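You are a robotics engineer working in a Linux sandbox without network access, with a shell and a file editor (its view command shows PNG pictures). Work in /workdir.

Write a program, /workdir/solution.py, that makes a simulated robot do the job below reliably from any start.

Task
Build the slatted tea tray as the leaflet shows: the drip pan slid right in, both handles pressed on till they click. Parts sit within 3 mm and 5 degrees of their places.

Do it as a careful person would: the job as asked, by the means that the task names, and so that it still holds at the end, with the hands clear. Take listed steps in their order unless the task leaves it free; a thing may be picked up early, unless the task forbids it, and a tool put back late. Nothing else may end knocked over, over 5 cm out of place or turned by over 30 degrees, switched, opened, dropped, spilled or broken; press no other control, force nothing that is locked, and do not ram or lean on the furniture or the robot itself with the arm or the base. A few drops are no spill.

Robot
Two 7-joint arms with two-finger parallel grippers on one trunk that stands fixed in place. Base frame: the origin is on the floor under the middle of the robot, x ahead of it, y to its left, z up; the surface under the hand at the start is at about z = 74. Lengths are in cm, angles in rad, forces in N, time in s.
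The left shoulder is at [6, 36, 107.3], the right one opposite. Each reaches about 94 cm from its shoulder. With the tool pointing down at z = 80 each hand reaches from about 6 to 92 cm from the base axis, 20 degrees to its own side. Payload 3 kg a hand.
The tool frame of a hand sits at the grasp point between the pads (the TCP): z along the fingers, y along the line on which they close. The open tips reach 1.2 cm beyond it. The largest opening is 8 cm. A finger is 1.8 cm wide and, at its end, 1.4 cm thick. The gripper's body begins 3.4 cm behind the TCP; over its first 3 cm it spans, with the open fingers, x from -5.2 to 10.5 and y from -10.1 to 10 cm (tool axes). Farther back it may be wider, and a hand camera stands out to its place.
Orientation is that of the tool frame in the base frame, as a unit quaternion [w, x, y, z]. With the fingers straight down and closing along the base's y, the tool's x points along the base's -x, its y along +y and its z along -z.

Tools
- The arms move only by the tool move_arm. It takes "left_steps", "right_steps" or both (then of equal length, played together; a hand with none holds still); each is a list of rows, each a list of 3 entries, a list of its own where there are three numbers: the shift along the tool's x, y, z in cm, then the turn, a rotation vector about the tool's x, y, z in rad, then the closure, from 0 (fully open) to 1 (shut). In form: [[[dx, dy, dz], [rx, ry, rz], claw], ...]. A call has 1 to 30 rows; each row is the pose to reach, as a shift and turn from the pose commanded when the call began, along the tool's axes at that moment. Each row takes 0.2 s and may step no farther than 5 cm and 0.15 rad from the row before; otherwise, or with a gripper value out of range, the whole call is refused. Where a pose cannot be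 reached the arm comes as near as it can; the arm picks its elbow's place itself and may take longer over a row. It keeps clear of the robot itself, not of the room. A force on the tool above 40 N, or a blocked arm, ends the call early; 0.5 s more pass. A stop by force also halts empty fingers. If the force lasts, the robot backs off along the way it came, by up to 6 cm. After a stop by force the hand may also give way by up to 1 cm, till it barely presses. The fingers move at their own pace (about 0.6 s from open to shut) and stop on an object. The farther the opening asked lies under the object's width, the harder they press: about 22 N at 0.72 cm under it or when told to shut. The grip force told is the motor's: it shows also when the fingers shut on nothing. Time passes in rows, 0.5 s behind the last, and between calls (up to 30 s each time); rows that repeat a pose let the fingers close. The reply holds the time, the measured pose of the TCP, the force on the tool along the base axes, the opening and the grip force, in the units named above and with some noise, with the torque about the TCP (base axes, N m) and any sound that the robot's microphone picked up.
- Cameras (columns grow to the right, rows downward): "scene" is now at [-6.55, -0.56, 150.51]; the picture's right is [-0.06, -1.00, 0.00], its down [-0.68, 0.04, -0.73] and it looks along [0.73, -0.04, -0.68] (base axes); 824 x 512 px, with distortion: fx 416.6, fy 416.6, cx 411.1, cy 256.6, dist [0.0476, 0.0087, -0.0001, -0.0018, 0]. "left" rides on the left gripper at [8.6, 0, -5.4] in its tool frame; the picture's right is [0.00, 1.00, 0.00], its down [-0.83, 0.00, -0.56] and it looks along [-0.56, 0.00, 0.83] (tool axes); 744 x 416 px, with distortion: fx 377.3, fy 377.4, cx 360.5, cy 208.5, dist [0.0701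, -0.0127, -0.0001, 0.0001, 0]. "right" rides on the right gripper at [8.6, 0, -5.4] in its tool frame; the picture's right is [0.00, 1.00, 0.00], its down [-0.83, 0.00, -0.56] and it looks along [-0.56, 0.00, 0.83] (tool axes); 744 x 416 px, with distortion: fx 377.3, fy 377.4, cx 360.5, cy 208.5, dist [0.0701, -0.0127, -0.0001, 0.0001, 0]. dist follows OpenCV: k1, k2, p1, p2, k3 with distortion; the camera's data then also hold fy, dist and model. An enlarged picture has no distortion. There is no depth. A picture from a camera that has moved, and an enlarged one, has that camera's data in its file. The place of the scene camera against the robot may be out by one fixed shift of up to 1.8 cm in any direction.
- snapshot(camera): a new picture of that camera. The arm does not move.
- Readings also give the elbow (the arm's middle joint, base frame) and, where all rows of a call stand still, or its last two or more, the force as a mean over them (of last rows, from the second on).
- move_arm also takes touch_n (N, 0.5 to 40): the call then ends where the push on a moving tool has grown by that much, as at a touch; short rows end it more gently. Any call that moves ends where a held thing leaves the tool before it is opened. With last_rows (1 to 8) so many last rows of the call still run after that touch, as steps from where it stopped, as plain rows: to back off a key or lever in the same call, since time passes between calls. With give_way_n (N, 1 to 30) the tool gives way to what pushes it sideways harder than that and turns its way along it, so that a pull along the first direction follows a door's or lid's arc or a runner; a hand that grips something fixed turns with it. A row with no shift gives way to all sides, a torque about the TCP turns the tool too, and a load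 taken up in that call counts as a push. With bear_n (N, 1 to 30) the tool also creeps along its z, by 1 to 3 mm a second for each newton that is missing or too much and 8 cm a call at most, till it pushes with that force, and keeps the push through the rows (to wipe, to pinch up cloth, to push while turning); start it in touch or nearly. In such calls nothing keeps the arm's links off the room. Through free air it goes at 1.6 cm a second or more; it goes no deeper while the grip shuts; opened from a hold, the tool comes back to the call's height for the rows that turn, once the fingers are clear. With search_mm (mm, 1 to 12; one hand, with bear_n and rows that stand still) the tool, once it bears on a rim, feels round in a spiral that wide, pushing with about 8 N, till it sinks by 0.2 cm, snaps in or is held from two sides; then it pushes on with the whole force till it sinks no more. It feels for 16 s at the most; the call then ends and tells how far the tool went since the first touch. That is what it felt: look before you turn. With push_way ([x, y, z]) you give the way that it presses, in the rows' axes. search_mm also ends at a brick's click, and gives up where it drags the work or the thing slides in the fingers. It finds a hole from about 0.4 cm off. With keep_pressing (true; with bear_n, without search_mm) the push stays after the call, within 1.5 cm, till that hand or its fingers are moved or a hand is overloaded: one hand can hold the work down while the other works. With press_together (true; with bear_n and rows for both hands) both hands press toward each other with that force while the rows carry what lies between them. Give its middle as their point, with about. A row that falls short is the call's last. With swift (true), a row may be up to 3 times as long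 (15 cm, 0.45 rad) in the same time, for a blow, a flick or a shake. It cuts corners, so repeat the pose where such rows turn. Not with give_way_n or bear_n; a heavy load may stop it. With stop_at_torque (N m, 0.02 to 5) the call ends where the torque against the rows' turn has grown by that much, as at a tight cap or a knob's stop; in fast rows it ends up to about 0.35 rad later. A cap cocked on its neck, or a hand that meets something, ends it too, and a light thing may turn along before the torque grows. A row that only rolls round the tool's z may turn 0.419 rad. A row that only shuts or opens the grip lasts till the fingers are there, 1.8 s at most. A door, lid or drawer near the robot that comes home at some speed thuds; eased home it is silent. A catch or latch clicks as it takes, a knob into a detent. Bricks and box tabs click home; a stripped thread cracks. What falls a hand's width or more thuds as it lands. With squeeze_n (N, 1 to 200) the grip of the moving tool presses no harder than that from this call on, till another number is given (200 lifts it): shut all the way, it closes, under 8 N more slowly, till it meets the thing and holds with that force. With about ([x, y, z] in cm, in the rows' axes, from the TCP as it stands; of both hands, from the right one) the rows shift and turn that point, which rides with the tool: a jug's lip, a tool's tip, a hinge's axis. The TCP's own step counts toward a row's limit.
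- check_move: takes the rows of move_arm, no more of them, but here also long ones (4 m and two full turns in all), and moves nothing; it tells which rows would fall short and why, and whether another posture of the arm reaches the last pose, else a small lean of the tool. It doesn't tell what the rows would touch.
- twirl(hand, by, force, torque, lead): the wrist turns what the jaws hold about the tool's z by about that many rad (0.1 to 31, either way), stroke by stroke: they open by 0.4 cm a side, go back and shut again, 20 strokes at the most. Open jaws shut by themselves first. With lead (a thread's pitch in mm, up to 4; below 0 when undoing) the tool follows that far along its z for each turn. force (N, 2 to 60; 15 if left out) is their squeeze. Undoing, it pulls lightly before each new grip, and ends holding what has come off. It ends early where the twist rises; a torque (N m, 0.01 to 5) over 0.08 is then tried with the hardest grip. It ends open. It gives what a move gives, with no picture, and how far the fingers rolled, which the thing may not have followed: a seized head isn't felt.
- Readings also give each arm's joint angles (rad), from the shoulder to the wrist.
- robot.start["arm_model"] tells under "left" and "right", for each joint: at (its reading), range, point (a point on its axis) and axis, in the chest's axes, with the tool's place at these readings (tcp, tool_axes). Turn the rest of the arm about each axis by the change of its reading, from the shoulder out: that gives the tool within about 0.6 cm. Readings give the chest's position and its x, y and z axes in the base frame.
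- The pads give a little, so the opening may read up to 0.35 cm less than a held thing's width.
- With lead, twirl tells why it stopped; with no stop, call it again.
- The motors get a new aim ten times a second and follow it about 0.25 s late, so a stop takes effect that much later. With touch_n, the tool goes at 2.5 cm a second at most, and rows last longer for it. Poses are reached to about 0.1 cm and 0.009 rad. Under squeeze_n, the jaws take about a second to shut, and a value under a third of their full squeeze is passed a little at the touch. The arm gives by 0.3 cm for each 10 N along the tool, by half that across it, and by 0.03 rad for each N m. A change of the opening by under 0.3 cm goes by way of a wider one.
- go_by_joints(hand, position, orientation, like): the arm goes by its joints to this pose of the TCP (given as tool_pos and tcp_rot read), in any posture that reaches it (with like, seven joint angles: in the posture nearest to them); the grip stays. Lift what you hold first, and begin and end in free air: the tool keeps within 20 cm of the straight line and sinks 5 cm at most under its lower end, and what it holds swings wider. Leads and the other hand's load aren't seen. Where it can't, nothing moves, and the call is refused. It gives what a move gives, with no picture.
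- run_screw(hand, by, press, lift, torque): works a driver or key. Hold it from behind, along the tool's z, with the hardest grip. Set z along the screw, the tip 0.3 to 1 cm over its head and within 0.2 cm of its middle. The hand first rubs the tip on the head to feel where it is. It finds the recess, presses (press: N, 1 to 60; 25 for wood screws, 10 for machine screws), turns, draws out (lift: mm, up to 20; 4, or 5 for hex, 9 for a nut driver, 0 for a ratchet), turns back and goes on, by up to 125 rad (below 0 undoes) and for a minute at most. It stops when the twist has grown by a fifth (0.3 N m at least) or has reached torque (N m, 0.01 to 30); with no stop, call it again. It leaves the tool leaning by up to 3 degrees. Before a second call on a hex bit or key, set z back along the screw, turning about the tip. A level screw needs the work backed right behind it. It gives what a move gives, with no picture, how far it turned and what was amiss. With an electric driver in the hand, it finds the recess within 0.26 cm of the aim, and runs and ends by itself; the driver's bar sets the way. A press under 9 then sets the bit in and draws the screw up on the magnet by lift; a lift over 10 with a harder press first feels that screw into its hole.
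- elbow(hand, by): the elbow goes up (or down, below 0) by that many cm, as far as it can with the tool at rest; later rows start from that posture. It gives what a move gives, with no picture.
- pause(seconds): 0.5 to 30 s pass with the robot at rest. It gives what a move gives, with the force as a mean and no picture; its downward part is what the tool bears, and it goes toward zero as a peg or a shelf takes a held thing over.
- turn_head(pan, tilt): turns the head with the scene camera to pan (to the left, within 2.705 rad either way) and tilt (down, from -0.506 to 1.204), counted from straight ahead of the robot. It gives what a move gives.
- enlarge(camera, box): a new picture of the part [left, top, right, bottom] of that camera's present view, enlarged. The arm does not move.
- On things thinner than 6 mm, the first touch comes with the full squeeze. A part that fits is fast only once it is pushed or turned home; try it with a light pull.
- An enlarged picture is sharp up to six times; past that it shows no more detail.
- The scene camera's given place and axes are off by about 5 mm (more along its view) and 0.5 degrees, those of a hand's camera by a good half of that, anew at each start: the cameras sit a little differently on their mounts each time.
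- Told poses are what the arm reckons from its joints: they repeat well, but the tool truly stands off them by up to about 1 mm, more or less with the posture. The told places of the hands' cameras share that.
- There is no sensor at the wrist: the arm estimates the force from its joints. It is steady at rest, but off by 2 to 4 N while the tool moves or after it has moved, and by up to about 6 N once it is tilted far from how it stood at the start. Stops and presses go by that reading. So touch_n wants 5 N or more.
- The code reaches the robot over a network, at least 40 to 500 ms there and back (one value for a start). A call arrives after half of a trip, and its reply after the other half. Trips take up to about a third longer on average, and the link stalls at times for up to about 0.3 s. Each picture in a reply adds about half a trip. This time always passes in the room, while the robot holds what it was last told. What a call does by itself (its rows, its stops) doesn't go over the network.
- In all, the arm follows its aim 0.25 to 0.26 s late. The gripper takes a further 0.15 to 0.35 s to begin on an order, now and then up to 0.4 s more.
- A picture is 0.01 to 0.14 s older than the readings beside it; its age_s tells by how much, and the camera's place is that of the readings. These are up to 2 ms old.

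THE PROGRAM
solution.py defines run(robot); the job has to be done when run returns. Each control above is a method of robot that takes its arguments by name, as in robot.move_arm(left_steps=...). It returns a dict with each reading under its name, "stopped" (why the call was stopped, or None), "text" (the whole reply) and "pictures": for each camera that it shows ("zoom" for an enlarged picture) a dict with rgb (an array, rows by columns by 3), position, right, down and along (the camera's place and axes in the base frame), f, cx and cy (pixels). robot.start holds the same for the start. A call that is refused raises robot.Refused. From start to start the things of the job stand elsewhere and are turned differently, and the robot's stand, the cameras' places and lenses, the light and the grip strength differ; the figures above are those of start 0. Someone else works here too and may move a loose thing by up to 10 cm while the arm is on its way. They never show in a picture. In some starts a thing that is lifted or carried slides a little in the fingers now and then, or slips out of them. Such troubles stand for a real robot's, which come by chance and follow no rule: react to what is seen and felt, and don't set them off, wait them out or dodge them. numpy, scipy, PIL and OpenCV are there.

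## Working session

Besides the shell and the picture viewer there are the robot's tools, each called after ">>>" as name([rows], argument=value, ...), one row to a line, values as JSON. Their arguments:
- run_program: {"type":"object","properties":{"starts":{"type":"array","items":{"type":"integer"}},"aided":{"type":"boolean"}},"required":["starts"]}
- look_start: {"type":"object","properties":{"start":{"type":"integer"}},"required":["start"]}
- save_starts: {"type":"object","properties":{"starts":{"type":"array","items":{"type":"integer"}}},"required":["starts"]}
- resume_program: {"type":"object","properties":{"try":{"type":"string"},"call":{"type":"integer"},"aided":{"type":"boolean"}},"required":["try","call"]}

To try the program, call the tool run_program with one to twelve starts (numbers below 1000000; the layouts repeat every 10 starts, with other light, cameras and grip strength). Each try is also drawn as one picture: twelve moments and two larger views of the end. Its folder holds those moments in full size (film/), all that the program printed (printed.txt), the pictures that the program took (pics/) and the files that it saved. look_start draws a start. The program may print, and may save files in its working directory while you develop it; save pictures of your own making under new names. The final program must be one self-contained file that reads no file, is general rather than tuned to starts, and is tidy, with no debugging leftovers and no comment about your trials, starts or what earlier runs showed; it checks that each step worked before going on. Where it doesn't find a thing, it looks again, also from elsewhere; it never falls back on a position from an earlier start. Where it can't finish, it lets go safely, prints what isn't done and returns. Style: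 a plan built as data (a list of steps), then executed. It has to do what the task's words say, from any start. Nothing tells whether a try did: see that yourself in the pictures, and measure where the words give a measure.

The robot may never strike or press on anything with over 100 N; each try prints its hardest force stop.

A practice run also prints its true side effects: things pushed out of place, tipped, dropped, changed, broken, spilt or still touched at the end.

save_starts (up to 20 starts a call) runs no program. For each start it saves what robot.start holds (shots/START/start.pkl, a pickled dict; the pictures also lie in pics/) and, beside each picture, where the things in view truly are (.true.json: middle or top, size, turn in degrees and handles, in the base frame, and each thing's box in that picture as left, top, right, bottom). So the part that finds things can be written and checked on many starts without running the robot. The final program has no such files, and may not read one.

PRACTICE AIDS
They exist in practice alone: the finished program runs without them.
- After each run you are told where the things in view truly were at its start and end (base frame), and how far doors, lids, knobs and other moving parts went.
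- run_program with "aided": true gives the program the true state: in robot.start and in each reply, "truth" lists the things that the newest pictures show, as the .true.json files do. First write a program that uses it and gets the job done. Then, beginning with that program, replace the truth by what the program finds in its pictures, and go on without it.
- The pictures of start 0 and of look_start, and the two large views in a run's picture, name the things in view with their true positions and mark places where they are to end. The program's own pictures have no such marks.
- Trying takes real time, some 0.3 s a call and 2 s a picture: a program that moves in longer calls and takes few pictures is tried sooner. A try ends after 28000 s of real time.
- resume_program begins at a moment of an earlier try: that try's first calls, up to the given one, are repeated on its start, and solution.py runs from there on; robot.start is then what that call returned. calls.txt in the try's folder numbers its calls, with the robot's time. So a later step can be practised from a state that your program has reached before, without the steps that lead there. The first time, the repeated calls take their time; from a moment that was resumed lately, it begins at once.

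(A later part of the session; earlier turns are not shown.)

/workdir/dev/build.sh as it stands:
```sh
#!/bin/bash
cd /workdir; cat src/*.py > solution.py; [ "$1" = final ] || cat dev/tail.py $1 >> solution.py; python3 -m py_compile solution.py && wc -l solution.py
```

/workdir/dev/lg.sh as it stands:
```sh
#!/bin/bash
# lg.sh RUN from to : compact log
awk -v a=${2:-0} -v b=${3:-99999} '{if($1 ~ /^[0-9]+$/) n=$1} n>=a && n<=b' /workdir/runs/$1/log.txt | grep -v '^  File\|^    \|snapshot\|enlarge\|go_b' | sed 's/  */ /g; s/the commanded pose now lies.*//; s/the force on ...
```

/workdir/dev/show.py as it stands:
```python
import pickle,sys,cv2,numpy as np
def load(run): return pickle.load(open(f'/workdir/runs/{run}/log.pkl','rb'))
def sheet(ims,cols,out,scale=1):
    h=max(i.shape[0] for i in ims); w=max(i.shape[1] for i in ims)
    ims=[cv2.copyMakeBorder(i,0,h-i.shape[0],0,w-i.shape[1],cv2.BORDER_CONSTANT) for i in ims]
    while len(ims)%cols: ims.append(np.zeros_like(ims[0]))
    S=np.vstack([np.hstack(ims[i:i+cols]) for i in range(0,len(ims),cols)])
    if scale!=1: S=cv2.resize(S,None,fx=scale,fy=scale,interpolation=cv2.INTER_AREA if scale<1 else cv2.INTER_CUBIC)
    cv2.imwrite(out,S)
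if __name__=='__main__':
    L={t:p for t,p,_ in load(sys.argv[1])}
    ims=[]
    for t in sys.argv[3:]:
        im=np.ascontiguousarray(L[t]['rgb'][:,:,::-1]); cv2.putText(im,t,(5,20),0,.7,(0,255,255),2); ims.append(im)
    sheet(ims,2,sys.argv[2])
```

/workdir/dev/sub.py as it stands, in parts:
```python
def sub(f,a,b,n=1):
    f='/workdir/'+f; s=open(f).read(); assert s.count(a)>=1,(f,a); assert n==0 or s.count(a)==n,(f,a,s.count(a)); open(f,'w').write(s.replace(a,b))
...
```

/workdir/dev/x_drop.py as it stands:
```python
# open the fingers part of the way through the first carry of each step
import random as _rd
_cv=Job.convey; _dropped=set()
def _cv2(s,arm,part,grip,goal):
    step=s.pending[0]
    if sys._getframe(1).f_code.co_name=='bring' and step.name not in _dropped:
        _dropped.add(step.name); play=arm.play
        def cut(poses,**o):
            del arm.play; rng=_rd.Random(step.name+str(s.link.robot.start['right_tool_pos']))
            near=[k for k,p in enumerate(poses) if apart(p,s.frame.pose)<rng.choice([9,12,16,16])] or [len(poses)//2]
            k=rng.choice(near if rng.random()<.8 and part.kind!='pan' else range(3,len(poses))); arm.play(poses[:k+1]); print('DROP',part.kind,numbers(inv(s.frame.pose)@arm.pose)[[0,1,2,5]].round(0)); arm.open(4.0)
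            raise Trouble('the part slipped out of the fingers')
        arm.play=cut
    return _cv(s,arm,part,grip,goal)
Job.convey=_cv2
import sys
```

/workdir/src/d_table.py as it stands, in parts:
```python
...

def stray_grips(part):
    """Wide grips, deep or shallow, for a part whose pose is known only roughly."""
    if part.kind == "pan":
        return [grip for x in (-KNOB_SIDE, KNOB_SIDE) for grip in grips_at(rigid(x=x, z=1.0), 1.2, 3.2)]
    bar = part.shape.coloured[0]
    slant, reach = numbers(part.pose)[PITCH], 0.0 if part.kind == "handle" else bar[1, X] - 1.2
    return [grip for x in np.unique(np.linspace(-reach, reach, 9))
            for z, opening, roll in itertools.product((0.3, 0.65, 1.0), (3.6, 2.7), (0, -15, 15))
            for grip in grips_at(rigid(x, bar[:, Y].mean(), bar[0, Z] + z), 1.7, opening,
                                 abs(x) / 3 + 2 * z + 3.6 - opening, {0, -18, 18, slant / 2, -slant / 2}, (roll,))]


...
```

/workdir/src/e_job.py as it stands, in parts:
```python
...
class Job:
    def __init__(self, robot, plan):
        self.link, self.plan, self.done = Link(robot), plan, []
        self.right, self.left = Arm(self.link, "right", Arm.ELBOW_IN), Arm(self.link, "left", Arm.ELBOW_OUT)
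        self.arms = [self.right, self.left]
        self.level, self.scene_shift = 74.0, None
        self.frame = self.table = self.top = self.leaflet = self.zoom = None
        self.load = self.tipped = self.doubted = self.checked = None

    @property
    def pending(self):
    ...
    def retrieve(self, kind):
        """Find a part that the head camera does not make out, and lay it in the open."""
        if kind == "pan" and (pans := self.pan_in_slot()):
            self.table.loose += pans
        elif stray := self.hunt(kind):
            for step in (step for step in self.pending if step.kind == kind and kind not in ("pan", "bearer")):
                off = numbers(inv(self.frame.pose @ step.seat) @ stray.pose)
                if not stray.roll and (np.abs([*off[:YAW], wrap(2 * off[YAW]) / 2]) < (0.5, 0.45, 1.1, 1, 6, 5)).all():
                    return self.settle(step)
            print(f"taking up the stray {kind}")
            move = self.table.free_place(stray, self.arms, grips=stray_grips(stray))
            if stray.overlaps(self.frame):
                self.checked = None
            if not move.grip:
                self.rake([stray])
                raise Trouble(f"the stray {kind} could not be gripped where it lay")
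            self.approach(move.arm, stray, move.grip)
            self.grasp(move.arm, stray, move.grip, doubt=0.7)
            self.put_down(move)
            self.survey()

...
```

```bash
cd /workdir; dev/lg.sh 021_start65 243 316 230
```

```text
243 r move 2 [ 75.92 -18.05 84.44 -0.01 0.11 -9.29] w 1.68 F [-0.5, 0.1, -1.1] t 485.4 
244 r move 4 [ 71.21 -24.01 91.64 0.11 0.01 -14.48] w 7.98 F [1.2, 0.0, -0.1] t 488.2 
 fit 245 frame [ 75.23 -22.18 74.12 0. 0. 80.87] [0.93 0.91 0.9 ] 719
 fit 245 dark slat [ 75.92 -18. 77.66 0. 0.27 171. ] [0.94 0.55 0.28] 265
## 245 moving: dark slat in notch 5 [-0.02 -0.03 -0.06 0. 0.27 0.13] 0.94
246 r move 16 [70.57 4.89 83.96 0.16 -0. 92.75] w 2.58 F [0.3, -1.4, -0.6] t 492.9 
 fit 247 pale slat [70.72 4.84 74.12 0. 0. 92.89] [0.88 0.89 0.41] 330
 sides {'pale slat': 1.77, 90: 1.14}
248 r move 2 [70.76 4.86 79.07 0.16 -0. 92.75] w 2.58 F [0.2, -1.2, 0.4] t 494.8 
249 r move 5 {'touch_n': 10.0} [70.82 4.84 76.49 0.16 -0. 92.75] w 2.58 F [0.2, -0.8, -0.1] t 496.5 
250 r move 1 [70.76 4.89 76.47 -0.4 0.09 92.75] w 1.18 F [-0.3, -0.1, 0.8] t 497.6 
251 r move 21 [ 74.26 -24.36 84.33 0.12 -0.34 -2.52] w 0.0 F [1.8, 0.0, -1.0] t 502.3 stopped in row 21 (right hand): the held thing left the tool; the commanded pose is now the measured one
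## 251 pale slat in notch 2: the part slipped out of the fingers
252 r move 1 [ 74.23 -24.24 84.24 0.12 -0.34 -2.41] w 0.8 F [1.8, 0.3, -0.8] t 503.9 
253 r move 4 [ 74.23 -24.24 88.22 0.12 -0.34 -2.41] w 0.8 F [-0.1, -0.3, -0.6] t 505.3 
254 r move 4 [ 64.94 -24.89 95.88 0.11 -0.34 -0.11] w 0.8 F [0.3, -0.6, -1.1] t 506.7 
 survey real 799 cpu 55 frame [ 75.28 -22.2 80.91] pale s[75,26,172] pale s[64,10,111] handle[60,-12,120] handle[61,1,2]
258 r move 3 [ 71.99 -19.16 91.57 -0.12 0.23 -3.55] w 7.97 F [0.5, -0.8, 0.0] t 515.4 
 fit 259 frame [ 75.25 -22.18 74.12 0. 0. 80.87] [0.93 0.91 0.9 ] 648
 fit 259 pale slat [ 74.44 -26.34 77.93 -0. 0.5 171.29] [ 0.23 -0.02 0. ] 271
## 259 moving: pale slat in notch 2 [0.14 0.04 0.21 0. 0.5 0.42] 0.23
260 r move 9 [ 72.78 -16.87 94.93 0.16 -0.04 -64.01] w 7.97 F [1.0, 0.2, -1.8] t 518.7 
262 r move 11 [ 69.55 -23.36 94.9 0.21 -0.25 11.25] w 7.97 F [0.2, -1.8, -0.6] t 521.9 
264 r move 11 [ 75.07 -28.12 94.96 0.16 0.01 86.27] w 7.97 F [0.9, 0.8, 0.0] t 525.0 
266 r move 11 [ 81.01 -24.13 94.89 0.11 0.02 161.36] w 7.97 F [-0.1, -1.6, 0.3] t 528.1 
## 267 moving: stray [ 75.4 -22.2 78.72] (0, array([ 74.15, -21.36, 78.67, 0. , -7.51, -178.98])) 0.6660439613341457
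 fit 261 pale slat [ 74.15 -21.36 78.67 0. -7.51 -178.98] [0.36 0.67 0.82] 322
 fit 263 pale slat [ 74.15 -21.36 78.67 0. -7.51 -178.98] [0.27 0.34 0.37] 324
 fit 265 pale slat [ 74.15 -21.36 78.67 0. -7.51 -178.98] [0.38 0.74 0.73] 309
 fit 267 pale slat [ 74.15 -21.36 78.67 0. -7.51 -178.98] [0.27 0.52 0.26] 323
## 267 taking up the stray pale slat
268 r move 4 [ 74.45 -21.33 88.35 -0.18 -7.45 -179.07] w 3.65 F [-0.5, -1.4, 0.8] t 532.7 
269 r move 2 [ 74.45 -21.37 83.45 -0.18 -7.45 -179.07] w 3.65 F [0.1, 0.0, -0.1] t 533.8 
270 r move 5 {'touch_n': 10.0} [ 74.42 -21.33 80.81 0.28 -7.57 -179.1 ] w 3.65 F [1.3, -1.1, 0.6] t 535.5 
271 r move 1 [ 74.62 -21.29 81.51 0.17 -7.45 -179.09] w 0.0 F [1.9, -0.7, 10.2] t 536.9 
## 271 pale slat in notch 2: the fingers shut to 0.00 cm on what should be 1.7 cm wide
272 r move 1 [ 74.63 -21.27 81.45 0.17 -7.45 -179.09] w 0.8 F [0.6, -0.8, -0.4] t 538.6 
273 r move 4 [ 74.99 -21.34 84.79 0.17 -7.45 -179.09] w 0.8 F [0.7, -1.1, -0.5] t 540.0 
274 r move 26 [ 65.31 -24.91 95.5 -0.02 -0.34 6.77] w 0.8 F [0.9, -0.3, -1.2] t 545.9 
275 r move 1 [ 64.97 -25. 95.88 0.11 0.23 0.11] w 0.8 F [1.0, -0.3, -0.4] t 546.7 
 survey real 854 cpu 61 frame [ 75.28 -22.2 80.91] pale s[75,26,172] pale s[64,10,111] handle[60,-12,120] handle[61,1,2]
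279 r move 3 [ 71.99 -19.12 91.51 0.22 0.24 -3.78] w 8.0 F [0.5, -1.4, -0.8] t 555.3 
 fit 280 frame [ 75.26 -22.19 74.12 0. 0. 80.85] [0.93 0.91 0.9 ] 638
 fit 280 pale slat [ 74.45 -26.36 77.91 0. 0.61 171.16] [ 0.21 -0.02 0. ] 271
## 280 moving: pale slat in notch 2 [0.14 0.04 0.19 0. 0.61 0.31] 0.21
281 r move 8 [ 72.73 -16.23 94.96 0.22 -0.13 -63.34] w 8.0 F [0.7, -0.8, 1.1] t 558.4 
283 r move 11 [ 69.57 -22.84 94.96 -0.11 0.01 11.93] w 8.0 F [-1.2, -0.6, 0.2] t 561.5 
285 r move 10 [ 75.05 -27.54 94.79 0.24 0.09 86.76] w 8.0 F [-0.3, -0.9, -0.4] t 564.4 
287 r move 11 [ 81.03 -23.5 95.01 0.24 -0.08 161.81] w 8.0 F [-0.5, -1.5, -0.2] t 567.5 
## 288 moving: stray [ 75.4 -21.6 78.72] (0, array([ 74.13, -21.47, 78.69, 0. , -7.4 , 179.98])) 0.6477967864592024
 fit 282 pale slat [ 74.13 -21.47 78.69 0. -7.4 179.98] [0.14 0.76 0.52] 322
 fit 284 pale slat [ 74.13 -21.47 78.69 0. -7.4 179.98] [0.1 0.13 0.4 ] 324
 fit 286 pale slat [ 74.13 -21.47 78.69 0. -7.4 179.98] [0.16 0.8 0.77] 308
 fit 288 pale slat [ 74.13 -21.47 78.69 0. -7.4 179.98] [0.1 0.16 0.06] 324
## 288 taking up the stray pale slat
289 r move 23 [ 74.45 -21.45 88.39 0.1 7.11 -0.22] w 3.62 F [0.6, -0.9, -0.3] t 575.8 
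290 r move 2 [ 74.47 -21.46 83.49 0. 7.34 0. ] w 3.62 F [0.0, -0.7, 0.0] t 576.9 
291 r move 5 {'touch_n': 10.0} [ 74.42 -21.41 80.84 0.01 7.34 0.12] w 3.62 F [-0.4, -1.7, -0.3] t 578.5 
292 r move 1 [ 74.61 -21.37 81.5 0.12 7.11 0.12] w 0.0 F [1.0, -0.8, 9.4] t 579.8 
## 292 pale slat in notch 2: the fingers shut to 0.00 cm on what should be 1.7 cm wide
293 r move 1 [ 74.63 -21.36 81.44 0.12 7.11 0.12] w 0.8 F [0.0, -0.9, -0.9] t 581.5 
294 r move 5 [ 74.96 -21.45 84.85 0.12 7.11 0.12] w 0.8 F [0.3, -0.2, -0.7] t 583.1 
295 r move 5 [ 64.95 -25.05 95.81 0. 0.11 0.11] w 0.8 F [0.0, -1.4, 0.4] t 584.8 
 survey real 907 cpu 67 frame [ 75.28 -22.2 80.91] pale s[75,26,172] pale s[64,10,111] handle[60,-12,120] handle[61,1,2]
299 r move 3 [ 71.98 -19.18 91.6 0.11 0. -3.78] w 8.0 F [-0.3, 0.0, 0.1] t 593.0 
 fit 300 frame [ 75.22 -22.2 74.12 0. 0. 80.89] [0.93 0.9 0.9 ] 653
 fit 300 pale slat [ 74.48 -26.23 77.82 0. 0.81 171.88] [0.17 0.03 0. ] 268
## 300 moving: pale slat in notch 2 [ 0.1 -0.11 0.1 0. 0.81 0.99] 0.17
301 r move 8 [ 72.76 -16.28 94.87 0. 0. -63.34] w 8.0 F [-0.1, -0.3, -0.8] t 596.1 
303 r move 11 [ 69.62 -22.83 94.94 -0.13 -0.1 11.93] w 8.0 F [0.2, -1.1, -0.9] t 599.3 
305 r move 11 [ 75.03 -27.54 94.88 0.16 0.17 87.08] w 8.0 F [-2.3, 0.1, -0.2] t 602.4 
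307 r move 10 [ 81.1 -23.45 94.93 0.04 -0.23 161.7 ] w 8.0 F [-0.1, -0.6, -0.3] t 605.3 
## 308 moving: stray [ 75.4 -21.6 78.72] (0, array([ 74.24, -21.54, 78.57, 0. , -6.84, -178.97])) 0.6540951487938613
 fit 302 pale slat [ 74.24 -21.54 78.57 0. -6.84 -178.97] [0.32 0.74 0.68] 322
 fit 304 pale slat [ 74.24 -21.54 78.57 0. -6.84 -178.97] [0.12 0.15 0.45] 324
 fit 306 pale slat [ 74.24 -21.54 78.57 0. -6.84 -178.97] [0.27 0.6 0.57] 308
 fit 308 pale slat [ 74.24 -21.54 78.57 0. -6.84 -178.97] [0.18 0.31 0.19] 323
## 308 taking up the stray pale slat
309 r move 22 [ 74.43 -21.5 88.21 0.14 3.09 0.81] w 3.62 F [-1.5, 0.1, -0.6] t 613.1 
310 r move 2 [ 74.5 -21.54 83.39 0.14 3.32 0.92] w 3.62 F [0.1, 0.6, 0.3] t 614.2 
311 r move 5 {'touch_n': 10.0} [ 74.44 -21.52 80.73 0.03 3.44 1.03] w 3.62 F [-1.3, -0.6, 0.8] t 615.9 
312 r move 1 [ 74.44 -21.55 80.74 0.03 3.32 0.92] w 1.22 F [-0.5, -0.4, 0.6] t 617.1 
313 r move 18 [ 60.96 -26.54 77.32 -0.22 -3.3 74.89] w 1.22 F [-0.2, -1.7, -0.3] t 621.4 
314 r move 4 {'touch_n': 10.0} [ 60.95 -26.59 76.31 -0.06 -3.28 74.89] w 1.22 F [0.2, -1.3, -0.7] t 622.9 
315 r move 1 [ 60.95 -26.59 76.32 -0.06 -3.28 74.89] w 3.62 F [0.2, -1.3, -0.7] t 624.1 
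316 r move 14 [ 65.03 -25.01 96.06 0. 0. -0.23] w 3.62 F [-0.2, -1.4, -0.1] t 627.6 
```

```bash
cd /workdir && dev/lg.sh 021_start64 196 214 230; echo; dev/lg.sh 021_start66 160 178 230; echo; dev/lg.sh 021_start70 272 284 230
```

```text
196 l move 4 {'touch_n': 10.0} [ 72.02 -1.45 76.01 -0.15 -10.21 -15.11] w 1.23 F [0.6, 0.0, 0.1] t 358.4 
197 l move 1 [ 72.02 -1.45 76. -0.15 -10.21 -15.11] w 2.62 F [0.4, -0.1, -0.2] t 359.5 
198 l move 11 [64.84 24.91 96.14 -0. -0.11 0.23] w 2.62 F [0.0, -0.2, 0.8] t 362.3 
 survey real 566 cpu 43 frame [ 78.29 -35.69 69.58] pale s[71,25,165] pale s[64,8,13] pale s[68,20,4] dark s[76,-3,165] handle[58,-4,26] handle[62,2,9]
202 r move 8 [ 75.92 -2.66 84.04 0.11 0.01 -14.95] w 2.55 F [1.0, -0.1, 2.2] t 370.5 
 fit 203 dark slat [ 76.07 -2.59 74.15 0. 0. 164.55] [0.96 0.9 0.2 ] 332
 sides {'dark slat': 1.86, 90: 1.17}
204 r move 2 [ 76.14 -2.65 79.14 0.24 -0.08 -15.52] w 2.55 F [1.2, 0.6, 2.3] t 372.1 
205 r move 5 {'touch_n': 10.0} [ 76.1 -2.64 76.44 0.13 -0.1 -15.51] w 2.55 F [0.5, -0.3, 1.6] t 373.9 
206 r move 1 [ 76.09 -2.63 76.44 0.13 -0.1 -15.51] w 0.0 F [0.1, 0.0, 0.9] t 375.0 
## 206 dark slat in notch 5: the fingers shut to 0.00 cm on what should be 1.3 cm wide
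207 r move 1 [ 76.09 -2.64 76.44 0.13 -0.1 -15.51] w 0.8 F [0.7, -0.2, 1.4] t 376.3 
208 r move 5 [ 76.04 -2.67 80.46 0.13 -0.1 -15.51] w 0.8 F [0.3, 0.4, 1.0] t 377.8 
209 r move 9 [ 65.07 -24.8 96.13 -0.34 0.34 0.11] w 0.8 F [1.4, 0.3, 2.3] t 380.9 
 survey real 595 cpu 46 frame [ 78.28 -35.7 69.58] pale s[71,25,165] pale s[64,8,13] pale s[68,20,4] dark s[68,-7,164] handle[58,-4,26] handle[62,2,9]
213 r move 7 [ 67.82 -6.95 83.94 0.11 0.02 -15.51] w 2.59 F [1.4, -2.0, 1.3] t 390.1 
 fit 214 dark slat [ 68.18 -7. 74.15 0. 0. -15.97] [0.93 0.93 0.52] 245
 sides {'dark slat': 1.86, 90: 1.4}

160 l move 1 [ 81.2 30.4 75.68 0.09 0.06 -68.4 ] w 1.2 F [-1.1, -0.6, 2.1] t 314.7 
161 l move 20 [ 72.99 -4.05 76.75 0.16 -0.02 -75.05] w 1.2 F [-1.1, -0.9, 3.0] t 319.5 
162 l move 4 {'touch_n': 10.0} [ 72.97 -4.08 75.71 0.16 -0.02 -75.05] w 1.2 F [-0.3, -1.6, 3.1] t 320.9 
163 l move 1 [ 72.98 -4.06 75.72 0.16 -0.02 -75.05] w 2.6 F [-0.4, -1.6, 3.3] t 322.7 
164 l move 14 [64.96 25.07 95.94 -0.23 0. 0.23] w 2.6 F [-0.9, 0.0, 1.5] t 326.2 
 survey real 489 cpu 36 frame [ 77.46 -33.03 70.9 ] pale s[70,21,39] dark s[87,20,-3] dark s[73,-4,105] pale s[65,11,172] pale s[64,6,16] handle[63,-2,143] handle[58,-8,7]
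168 r move 16 [ 72.83 -3.88 84.06 0.16 -0.02 105.21] w 2.6 F [-1.0, 1.0, -0.1] t 336.2 
 fit 169 dark slat [ 72.92 -3.79 74.1 0. 0. 104.24] [0.88 0.62 0.02] 329
 sides {'dark slat': 1.5, 90: 1.06}
170 r move 2 [ 72.93 -3.86 79.06 0.16 -0.02 104.38] w 2.6 F [-0.7, 1.4, -1.1] t 338.3 
171 r move 5 {'touch_n': 10.0} [ 72.96 -3.87 76.78 0.16 -0.02 104.38] w 2.6 F [-0.4, 1.0, 1.0] t 340.3 stopped in row 5 (right hand): TOUCH; 
## 171 dark slat in notch 3: the right hand did not get there (stopped in row 5 (right hand): TOUCH; 
172 r move 1 [ 72.84 -3.83 76.78 0.18 0.14 104.38] w 3.42 F [-0.6, 1.6, 0.3] t 341.4 
173 r move 5 [ 72.92 -3.85 80.74 0.16 -0.02 104.38] w 3.42 F [0.5, 0.6, -0.5] t 343.0 
174 r move 16 [ 64.82 -24.92 95.99 -0.11 -0.57 -0.34] w 3.42 F [0.5, 2.8, 0.1] t 346.9 
 survey real 514 cpu 38 frame [ 77.47 -33.02 70.88] pale s[70,21,39] pale s[65,11,172] dark s[76,-10,105] dark s[87,20,-3] pale s[64,6,16] handle[63,-2,143] handle[58,-8,7]
178 r move 16 [ 75.83 -9.88 83.97 0.18 0.14 105.6 ] w 2.6 F [-1.9, 1.6, -0.3] t 357.4 

272 r move 2 [ 76.76 -24.15 84.68 0. 0. 0.46] w 1.6 F [1.8, -1.5, 1.6] t 545.3 
273 r move 4 [ 73.13 -30.71 91.6 0.23 0.01 -5.39] w 8.0 F [2.9, -1.7, 1.7] t 546.8 
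 fit 274 frame [ 76.74 -28.2 74.15 0. 0. -89.37] [0.85 0.93 0.87] 634
 fit 274 pale slat [ 76.67 -24.04 77.72 0. 0.16 0.52] [0.94 0.27 0.94] 265
## 274 moving: pale slat in notch 2 [-0.03 -0.04 -0.03 0. 0.16 -0.11] 0.94
## 274 moving the pale slat with the left hand
275 r move 3 [ 64.98 -25.05 95.94 0. -0.34 -0.34] w 8.0 F [1.3, -2.5, 0.4] t 549.6 
278 l move 12 [69.69 21.96 83.23 0.17 -0.15 81.72] w 2.62 F [-2.2, 1.1, 0.3] t 557.0 
 fit 279 pale slat [69.88 23.27 74.15 0. 0. 82.26] [0.03 0. 0. ] 244
 sides {'pale slat': 0.03, 90: 0.03}
## 279 pale slat in notch 4: the pale slat is no longer where it was
280 l move 1 [69.68 21.96 83.25 0.09 -0.07 81.72] w 3.42 F [-1.8, 0.9, 1.2] t 559.0 
281 l move 4 [69.65 21.96 87.22 0.09 -0.07 81.56] w 3.42 F [-2.2, 0.6, 1.0] t 560.5 
282 l move 11 [64.99 25.04 95.97 0. -0.23 -0.11] w 3.42 F [-0.3, 1.0, 0.1] t 563.4 
 survey real 845 cpu 66 frame [ 76.82 -28.29 -89.5 ] pale s[61,25,126] pale s[77,25,80] handle[65,4,0] handle[59,17,120]
## 284 moving the pale slat with the left hand
```

View /workdir/runs/021_start65/film.png

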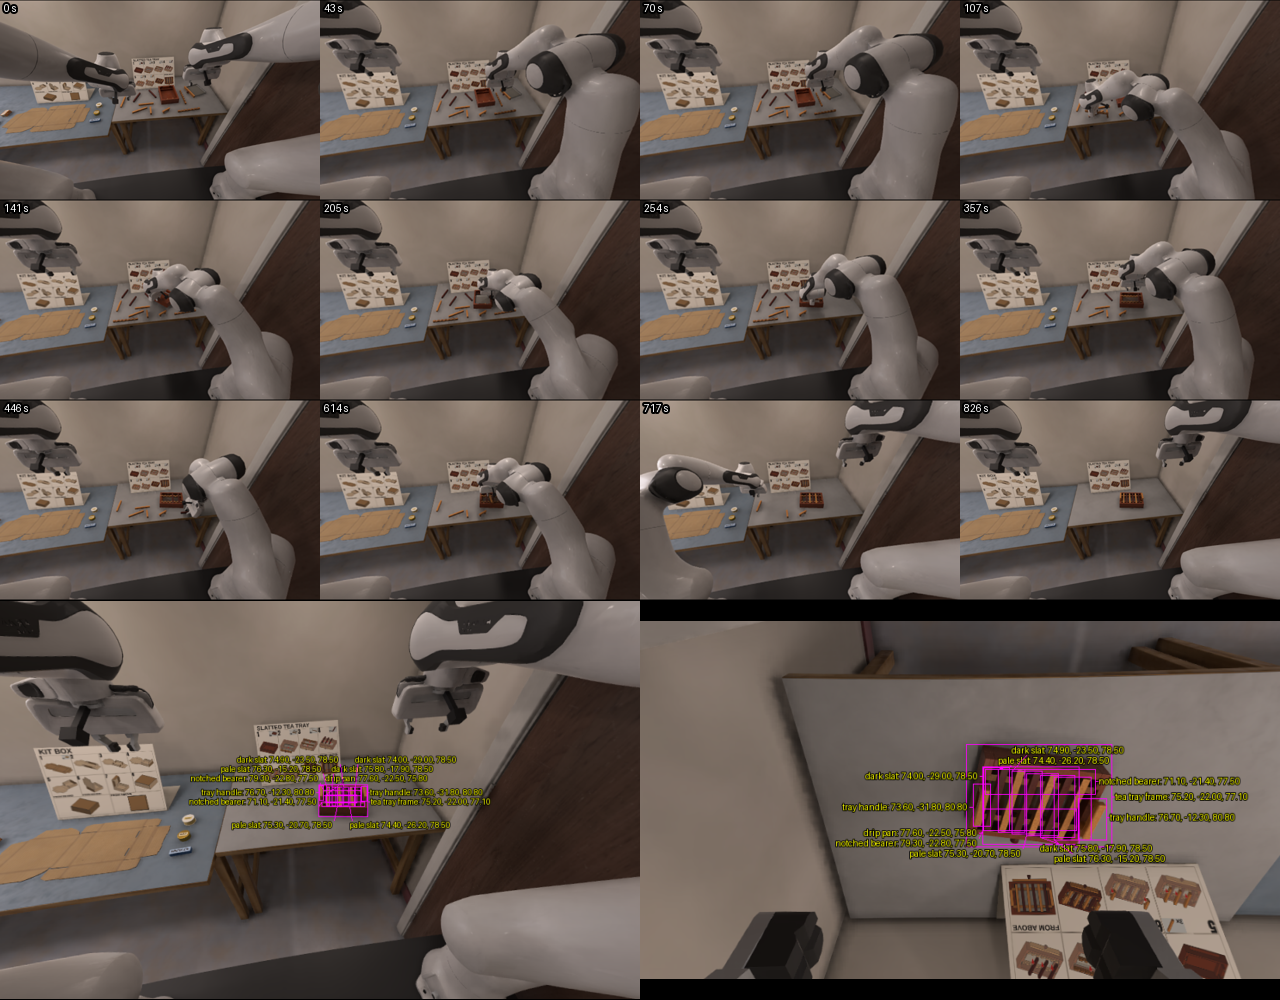

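```bash
cd /workdir && python3 dev/ov.py 021_start65 261,263,265,267 0.8 2
```

```text
(no output)
```

View /workdir/pics/a.png

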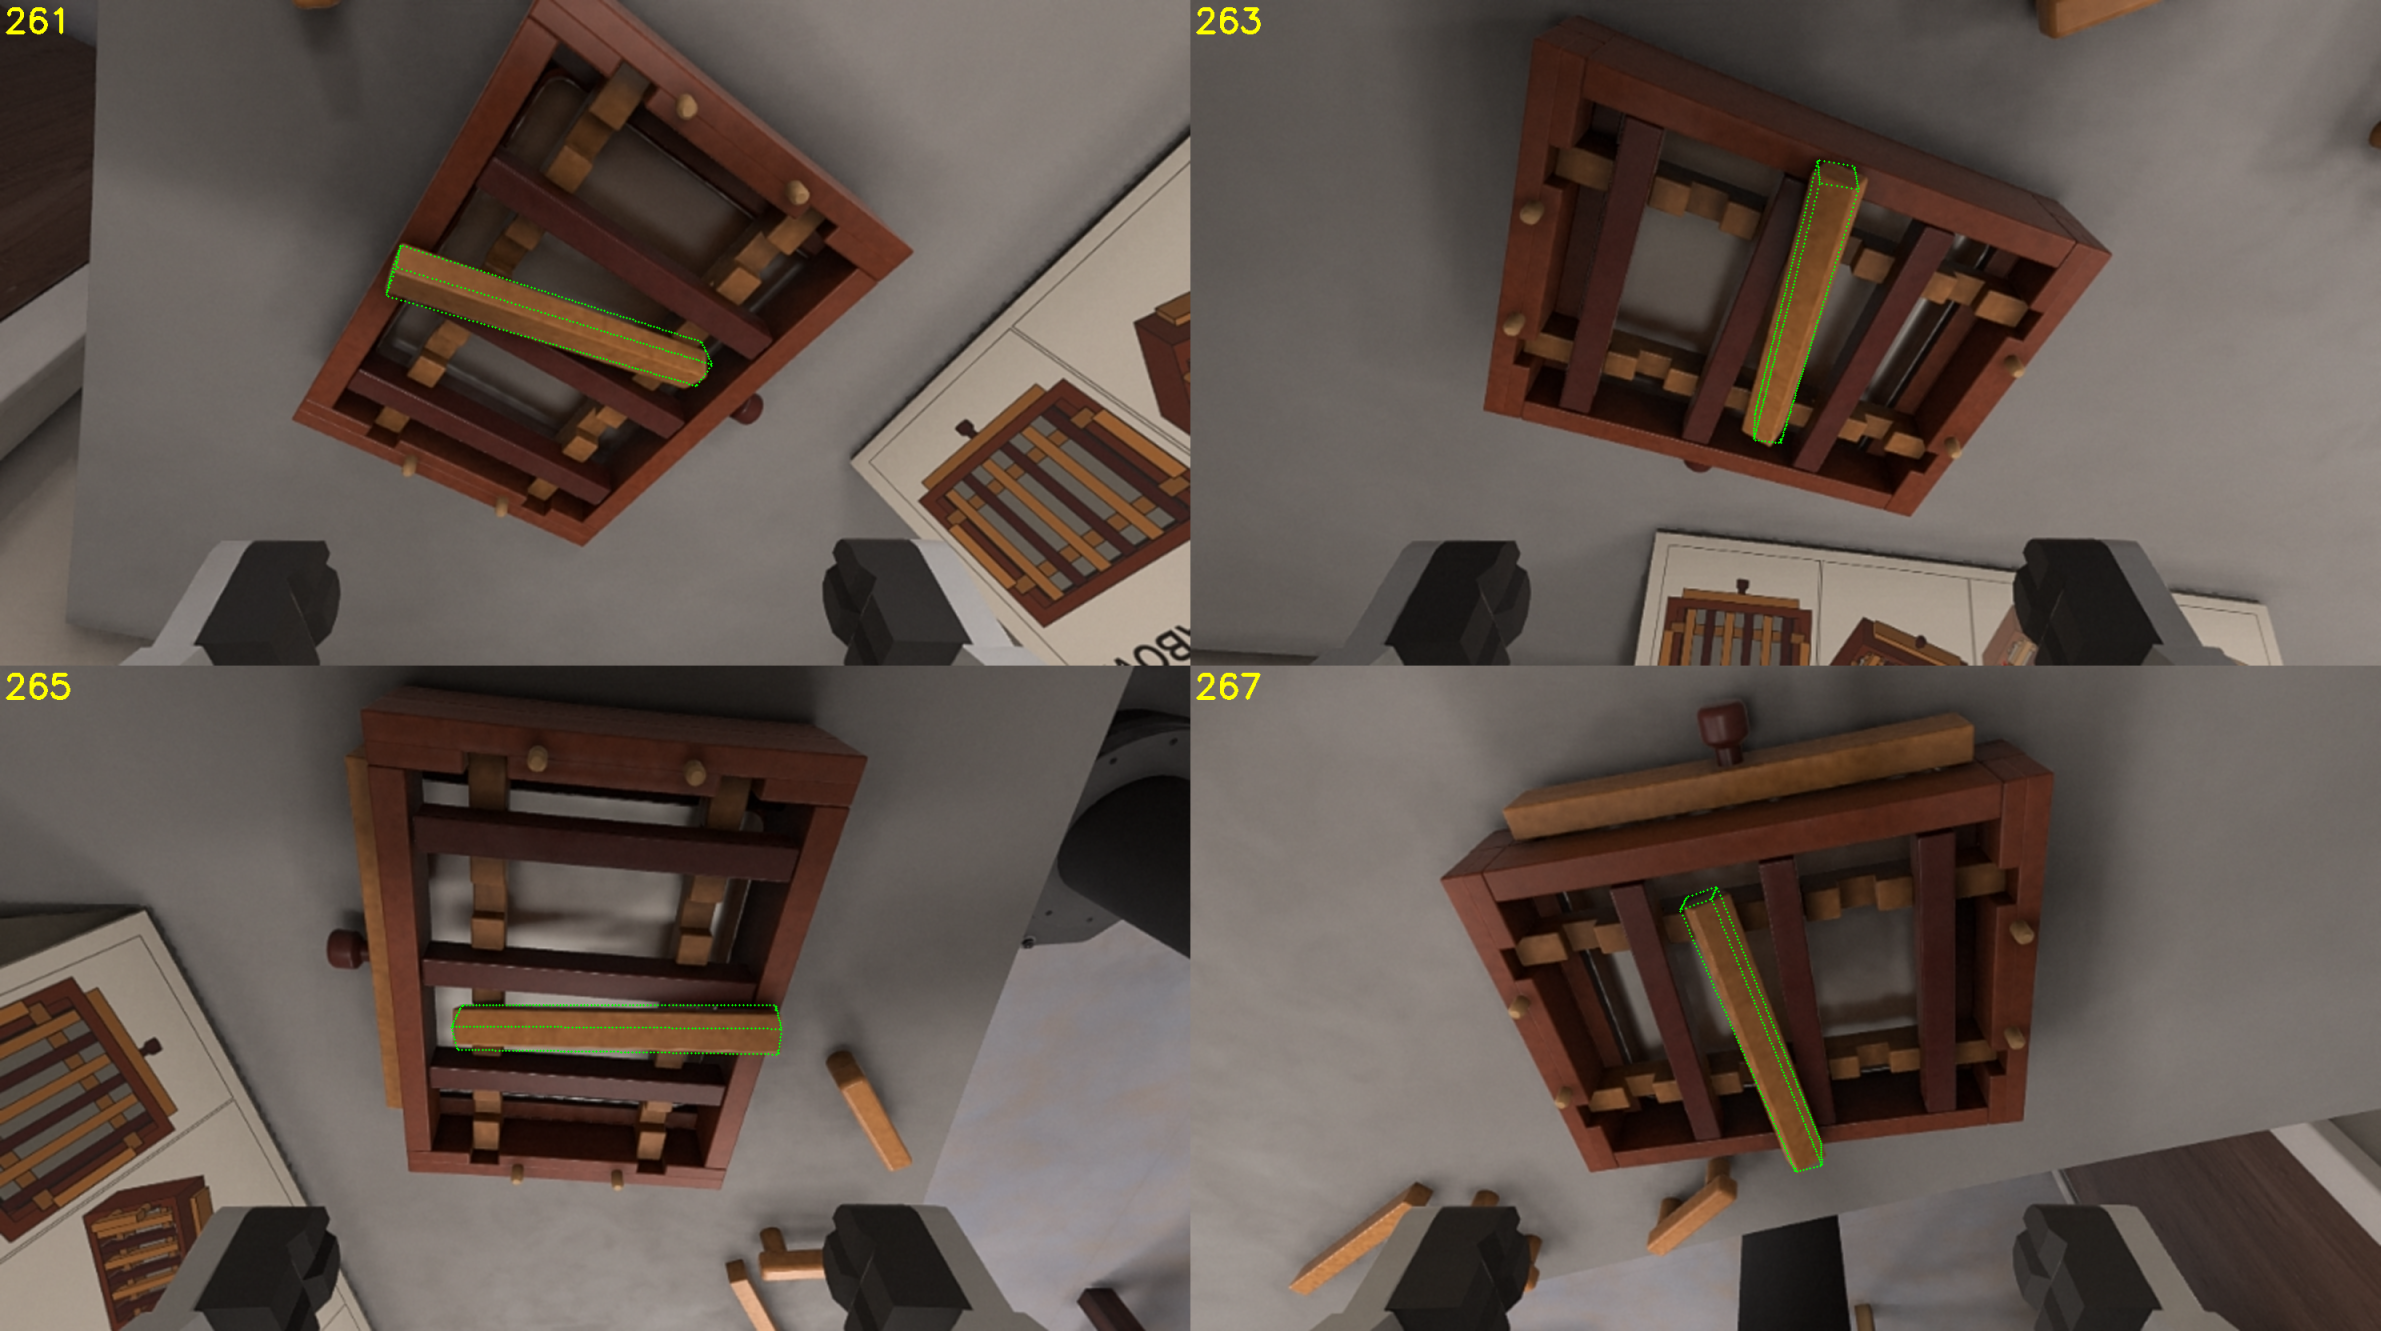

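```bash
cd /workdir && cat dev/sub.py && python3 - <<'E'
import sys; sys.path.insert(0,'dev')
from sub import *
sub('src/d_table.py','''def stray_grips(part):
    """Wide grips, deep or shallow, for a part whose pose is known only roughly."""''','''def stray_grips(part, dice):
    """Wide grips for a part whose pose is known only roughly; the dice keep a failed one from being tried for ever."""''',1)
sub('src/d_table.py','''                                 abs(x) / 3 + 2 * z + 3.6 - opening, {0, -18, 18, slant / 2, -slant / 2}, (roll,))]''',
'''                                 abs(x) / 3 + 4 * z + 3.6 - opening + dice.uniform(0.0, 0.8),
                                 {0, -18, 18, slant / 2, -slant / 2}, (roll,))]''',1)
sub('src/e_job.py','grips=stray_grips(stray))','grips=stray_grips(stray, self.dice))',1)
sub('src/e_job.py','''        self.load = self.tipped = self.doubted = self.checked = None
''','''        self.load = self.tipped = self.doubted = self.checked = None
        self.dice = np.random.default_rng(0)
''',1)
E
dev/build.sh dev/x_drop.py
```

```text
def sub(f,a,b,n=1):
    f='/workdir/'+f; s=open(f).read(); assert s.count(a)>=1,(f,a); assert n==0 or s.count(a)==n,(f,a,s.count(a)); open(f,'w').write(s.replace(a,b))
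def between(f,a,b,new):
    f='/workdir/'+f; s=open(f).read(); i=s.index(a); j=s.index(b,i+1); open(f,'w').write(s[:i]+new+s[j:])
1874 solution.py
```

>>> run_program(starts=[3,8])

```text
start 3: the program ran to its end; ended at 666 s after 310 calls; force stops 0; side effects: none; picture: runs/022_start3/film.png
truly, at the start (base frame, cm): tea tray frame middle [81.0, -14.0, 77.1], turned -81.0 degrees; drip pan middle [82.8, -40.6, 75.3], turned -93.0 degrees; notched bearer middle [60.6, -24.2, 74.9], turned 116.0 degrees; notched bearer middle [68.9, -24.0, 74.9], turned 91.0 degrees; dark slat middle [84.3, 1.1, 74.8], turned -95.0 degrees; pale slat middle [60.2, 1.6, 74.8], turned -47.0 degrees; dark slat middle [82.4, 9.2, 74.8], turned 67.0 degrees; pale slat middle [64.4, 9.9, 74.8], turned -96.0 degrees; dark slat middle [80.3, 20.5, 74.8], turned -153.0 degrees; pale slat middle [63.4, 17.7, 74.8], turned -127.0 degrees; tray handle middle [64.8, -6.4, 75.5], turned -93.0 degrees; tray handle middle [60.5, -12.4, 75.5], turned -83.0 degrees; needle case middle [58.0, 40.5, 72.9], turned -85.0 degrees; wax tin middle [66.0, 41.5, 73.0], turned -90.0 degrees
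truly, at the end (base frame, cm): tea tray frame middle [75.7, -25.2, 77.1], turned 110.0 degrees; drip pan middle [77.9, -24.5, 75.8], turned 110.0 degrees; notched bearer middle [59.5, -38.6, 74.6], turned 90.0 degrees; notched bearer middle [71.7, -26.6, 77.5], turned 110.0 degrees; dark slat middle [84.3, 1.1, 74.8], turned -95.0 degrees; pale slat middle [60.2, 1.6, 74.8], turned -47.0 degrees; dark slat middle [82.4, 9.2, 74.8], turned 67.0 degrees; pale slat middle [64.4, 9.9, 74.8], turned -96.0 degrees; dark slat middle [80.3, 20.5, 74.8], turned -153.0 degrees; pale slat middle [63.4, 17.7, 74.8], turned -127.0 degrees; tray handle middle [64.8, -6.4, 75.5], turned -93.0 degrees; tray handle middle [60.5, -12.4, 75.5], turned -83.0 degrees
truly, parts that move: kit box inner wall turns from 90 (shut) to 0 (open) degrees: -0 at the start, -0 to -0 on the way, -0 at the end
69 DROP pan [  2. -28.   3. -24.]
70 drip pan: the part slipped out of the fingers
119 DROP bearer [-1.  7.  8.  2.]
120 back bearer: the part slipped out of the fingers
136 taking up the stray bearer
152 back bearer: the bearer lies on another face than it seemed to
188 front bearer: the bearer lies on another face than it seemed to
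208 front bearer: the bearer lies on another face than it seemed to
228 front bearer: the bearer lies on another face than it seemed to
248 front bearer: the bearer lies on another face than it seemed to
268 front bearer: the bearer lies on another face than it seemed to
288 front bearer: the bearer lies on another face than it seemed to
308 front bearer: the bearer lies on another face than it seemed to
310 Not done: front bearer, dark slat in notch 1, dark slat in notch 3, dark slat in notch 5, pale slat in notch 2, pale slat in notch 4, pale slat in notch 6, left handle, right handle

start 8: the program ran to its end; ended at 625 s after 299 calls; force stops 0; side effects: none; picture: runs/022_start8/film.png
truly, at the start (base frame, cm): tea tray frame middle [80.2, -14.5, 77.1], turned -92.0 degrees; drip pan middle [80.2, -37.3, 75.3], turned 7.0 degrees; notched bearer middle [58.1, -26.9, 74.9], turned -85.0 degrees; notched bearer middle [62.9, -29.2, 74.9], turned -90.0 degrees; dark slat middle [82.4, -0.3, 74.8], turned -87.0 degrees; pale slat middle [66.2, 7.0, 74.8], turned 85.0 degrees; dark slat middle [86.8, 8.0, 74.8], turned -112.0 degrees; pale slat middle [61.3, 17.2, 74.8], turned -134.0 degrees; dark slat middle [77.3, 18.2, 74.8], turned 43.0 degrees; pale slat middle [69.8, 19.8, 74.8], turned 2.0 degrees; tray handle middle [64.2, -3.0, 75.5], turned 124.0 degrees; tray handle middle [66.1, -15.1, 75.5], turned 60.0 degrees; needle case middle [58.0, 40.5, 72.9], turned -85.0 degrees; wax tin middle [66.0, 41.5, 73.0], turned -90.0 degrees
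truly, at the end (base frame, cm): tea tray frame middle [75.6, -23.7, 77.1], turned 91.0 degrees; drip pan middle [78.2, -23.8, 75.8], turned 90.0 degrees; notched bearer middle [71.4, -23.8, 77.5], turned -89.0 degrees; notched bearer middle [61.0, -35.4, 74.6], turned -90.0 degrees; dark slat middle [82.4, -0.3, 74.8], turned -87.0 degrees; pale slat middle [66.2, 7.0, 74.8], turned 85.0 degrees; dark slat middle [86.8, 8.0, 74.8], turned -112.0 degrees; pale slat middle [61.3, 17.2, 74.8], turned -134.0 degrees; dark slat middle [77.3, 18.2, 74.8], turned 43.0 degrees; pale slat middle [69.8, 19.8, 74.8], turned 2.0 degrees; tray handle middle [64.2, -3.0, 75.5], turned 124.0 degrees; tray handle middle [60.8, -12.8, 75.5], turned 45.0 degrees
truly, parts that move: kit box inner wall turns from 90 (shut) to 0 (open) degrees: -0 at the start, -0 to -0 on the way, -0 at the end
70 DROP pan [  3. -28.   3.   3.]
71 drip pan: the part slipped out of the fingers
120 DROP bearer [-4.  6. 10. -0.]
121 back bearer: the part slipped out of the fingers
137 taking up the stray bearer
154 back bearer: the right hand did not get there (stopped in row 5 (right hand): the force on the tool changed by as much as was asked; the commanded pose now lies on the row's line, as far along as the tool got)
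178 front bearer: the bearer lies on another face than it seemed to
198 front bearer: the bearer lies on another face than it seemed to
218 front bearer: the bearer lies on another face than it seemed to
226 front bearer: the bearer is no longer where it was
242 taking up the stray bearer
256 front bearer: the bearer lies on another face than it seemed to
277 front bearer: the bearer lies on another face than it seemed to
297 front bearer: the bearer lies on another face than it seemed to
299 Not done: front bearer, dark slat in notch 1, dark slat in notch 3, dark slat in notch 5, pale slat in notch 2, pale slat in notch 4, pale slat in notch 6, left handle, right handle
```

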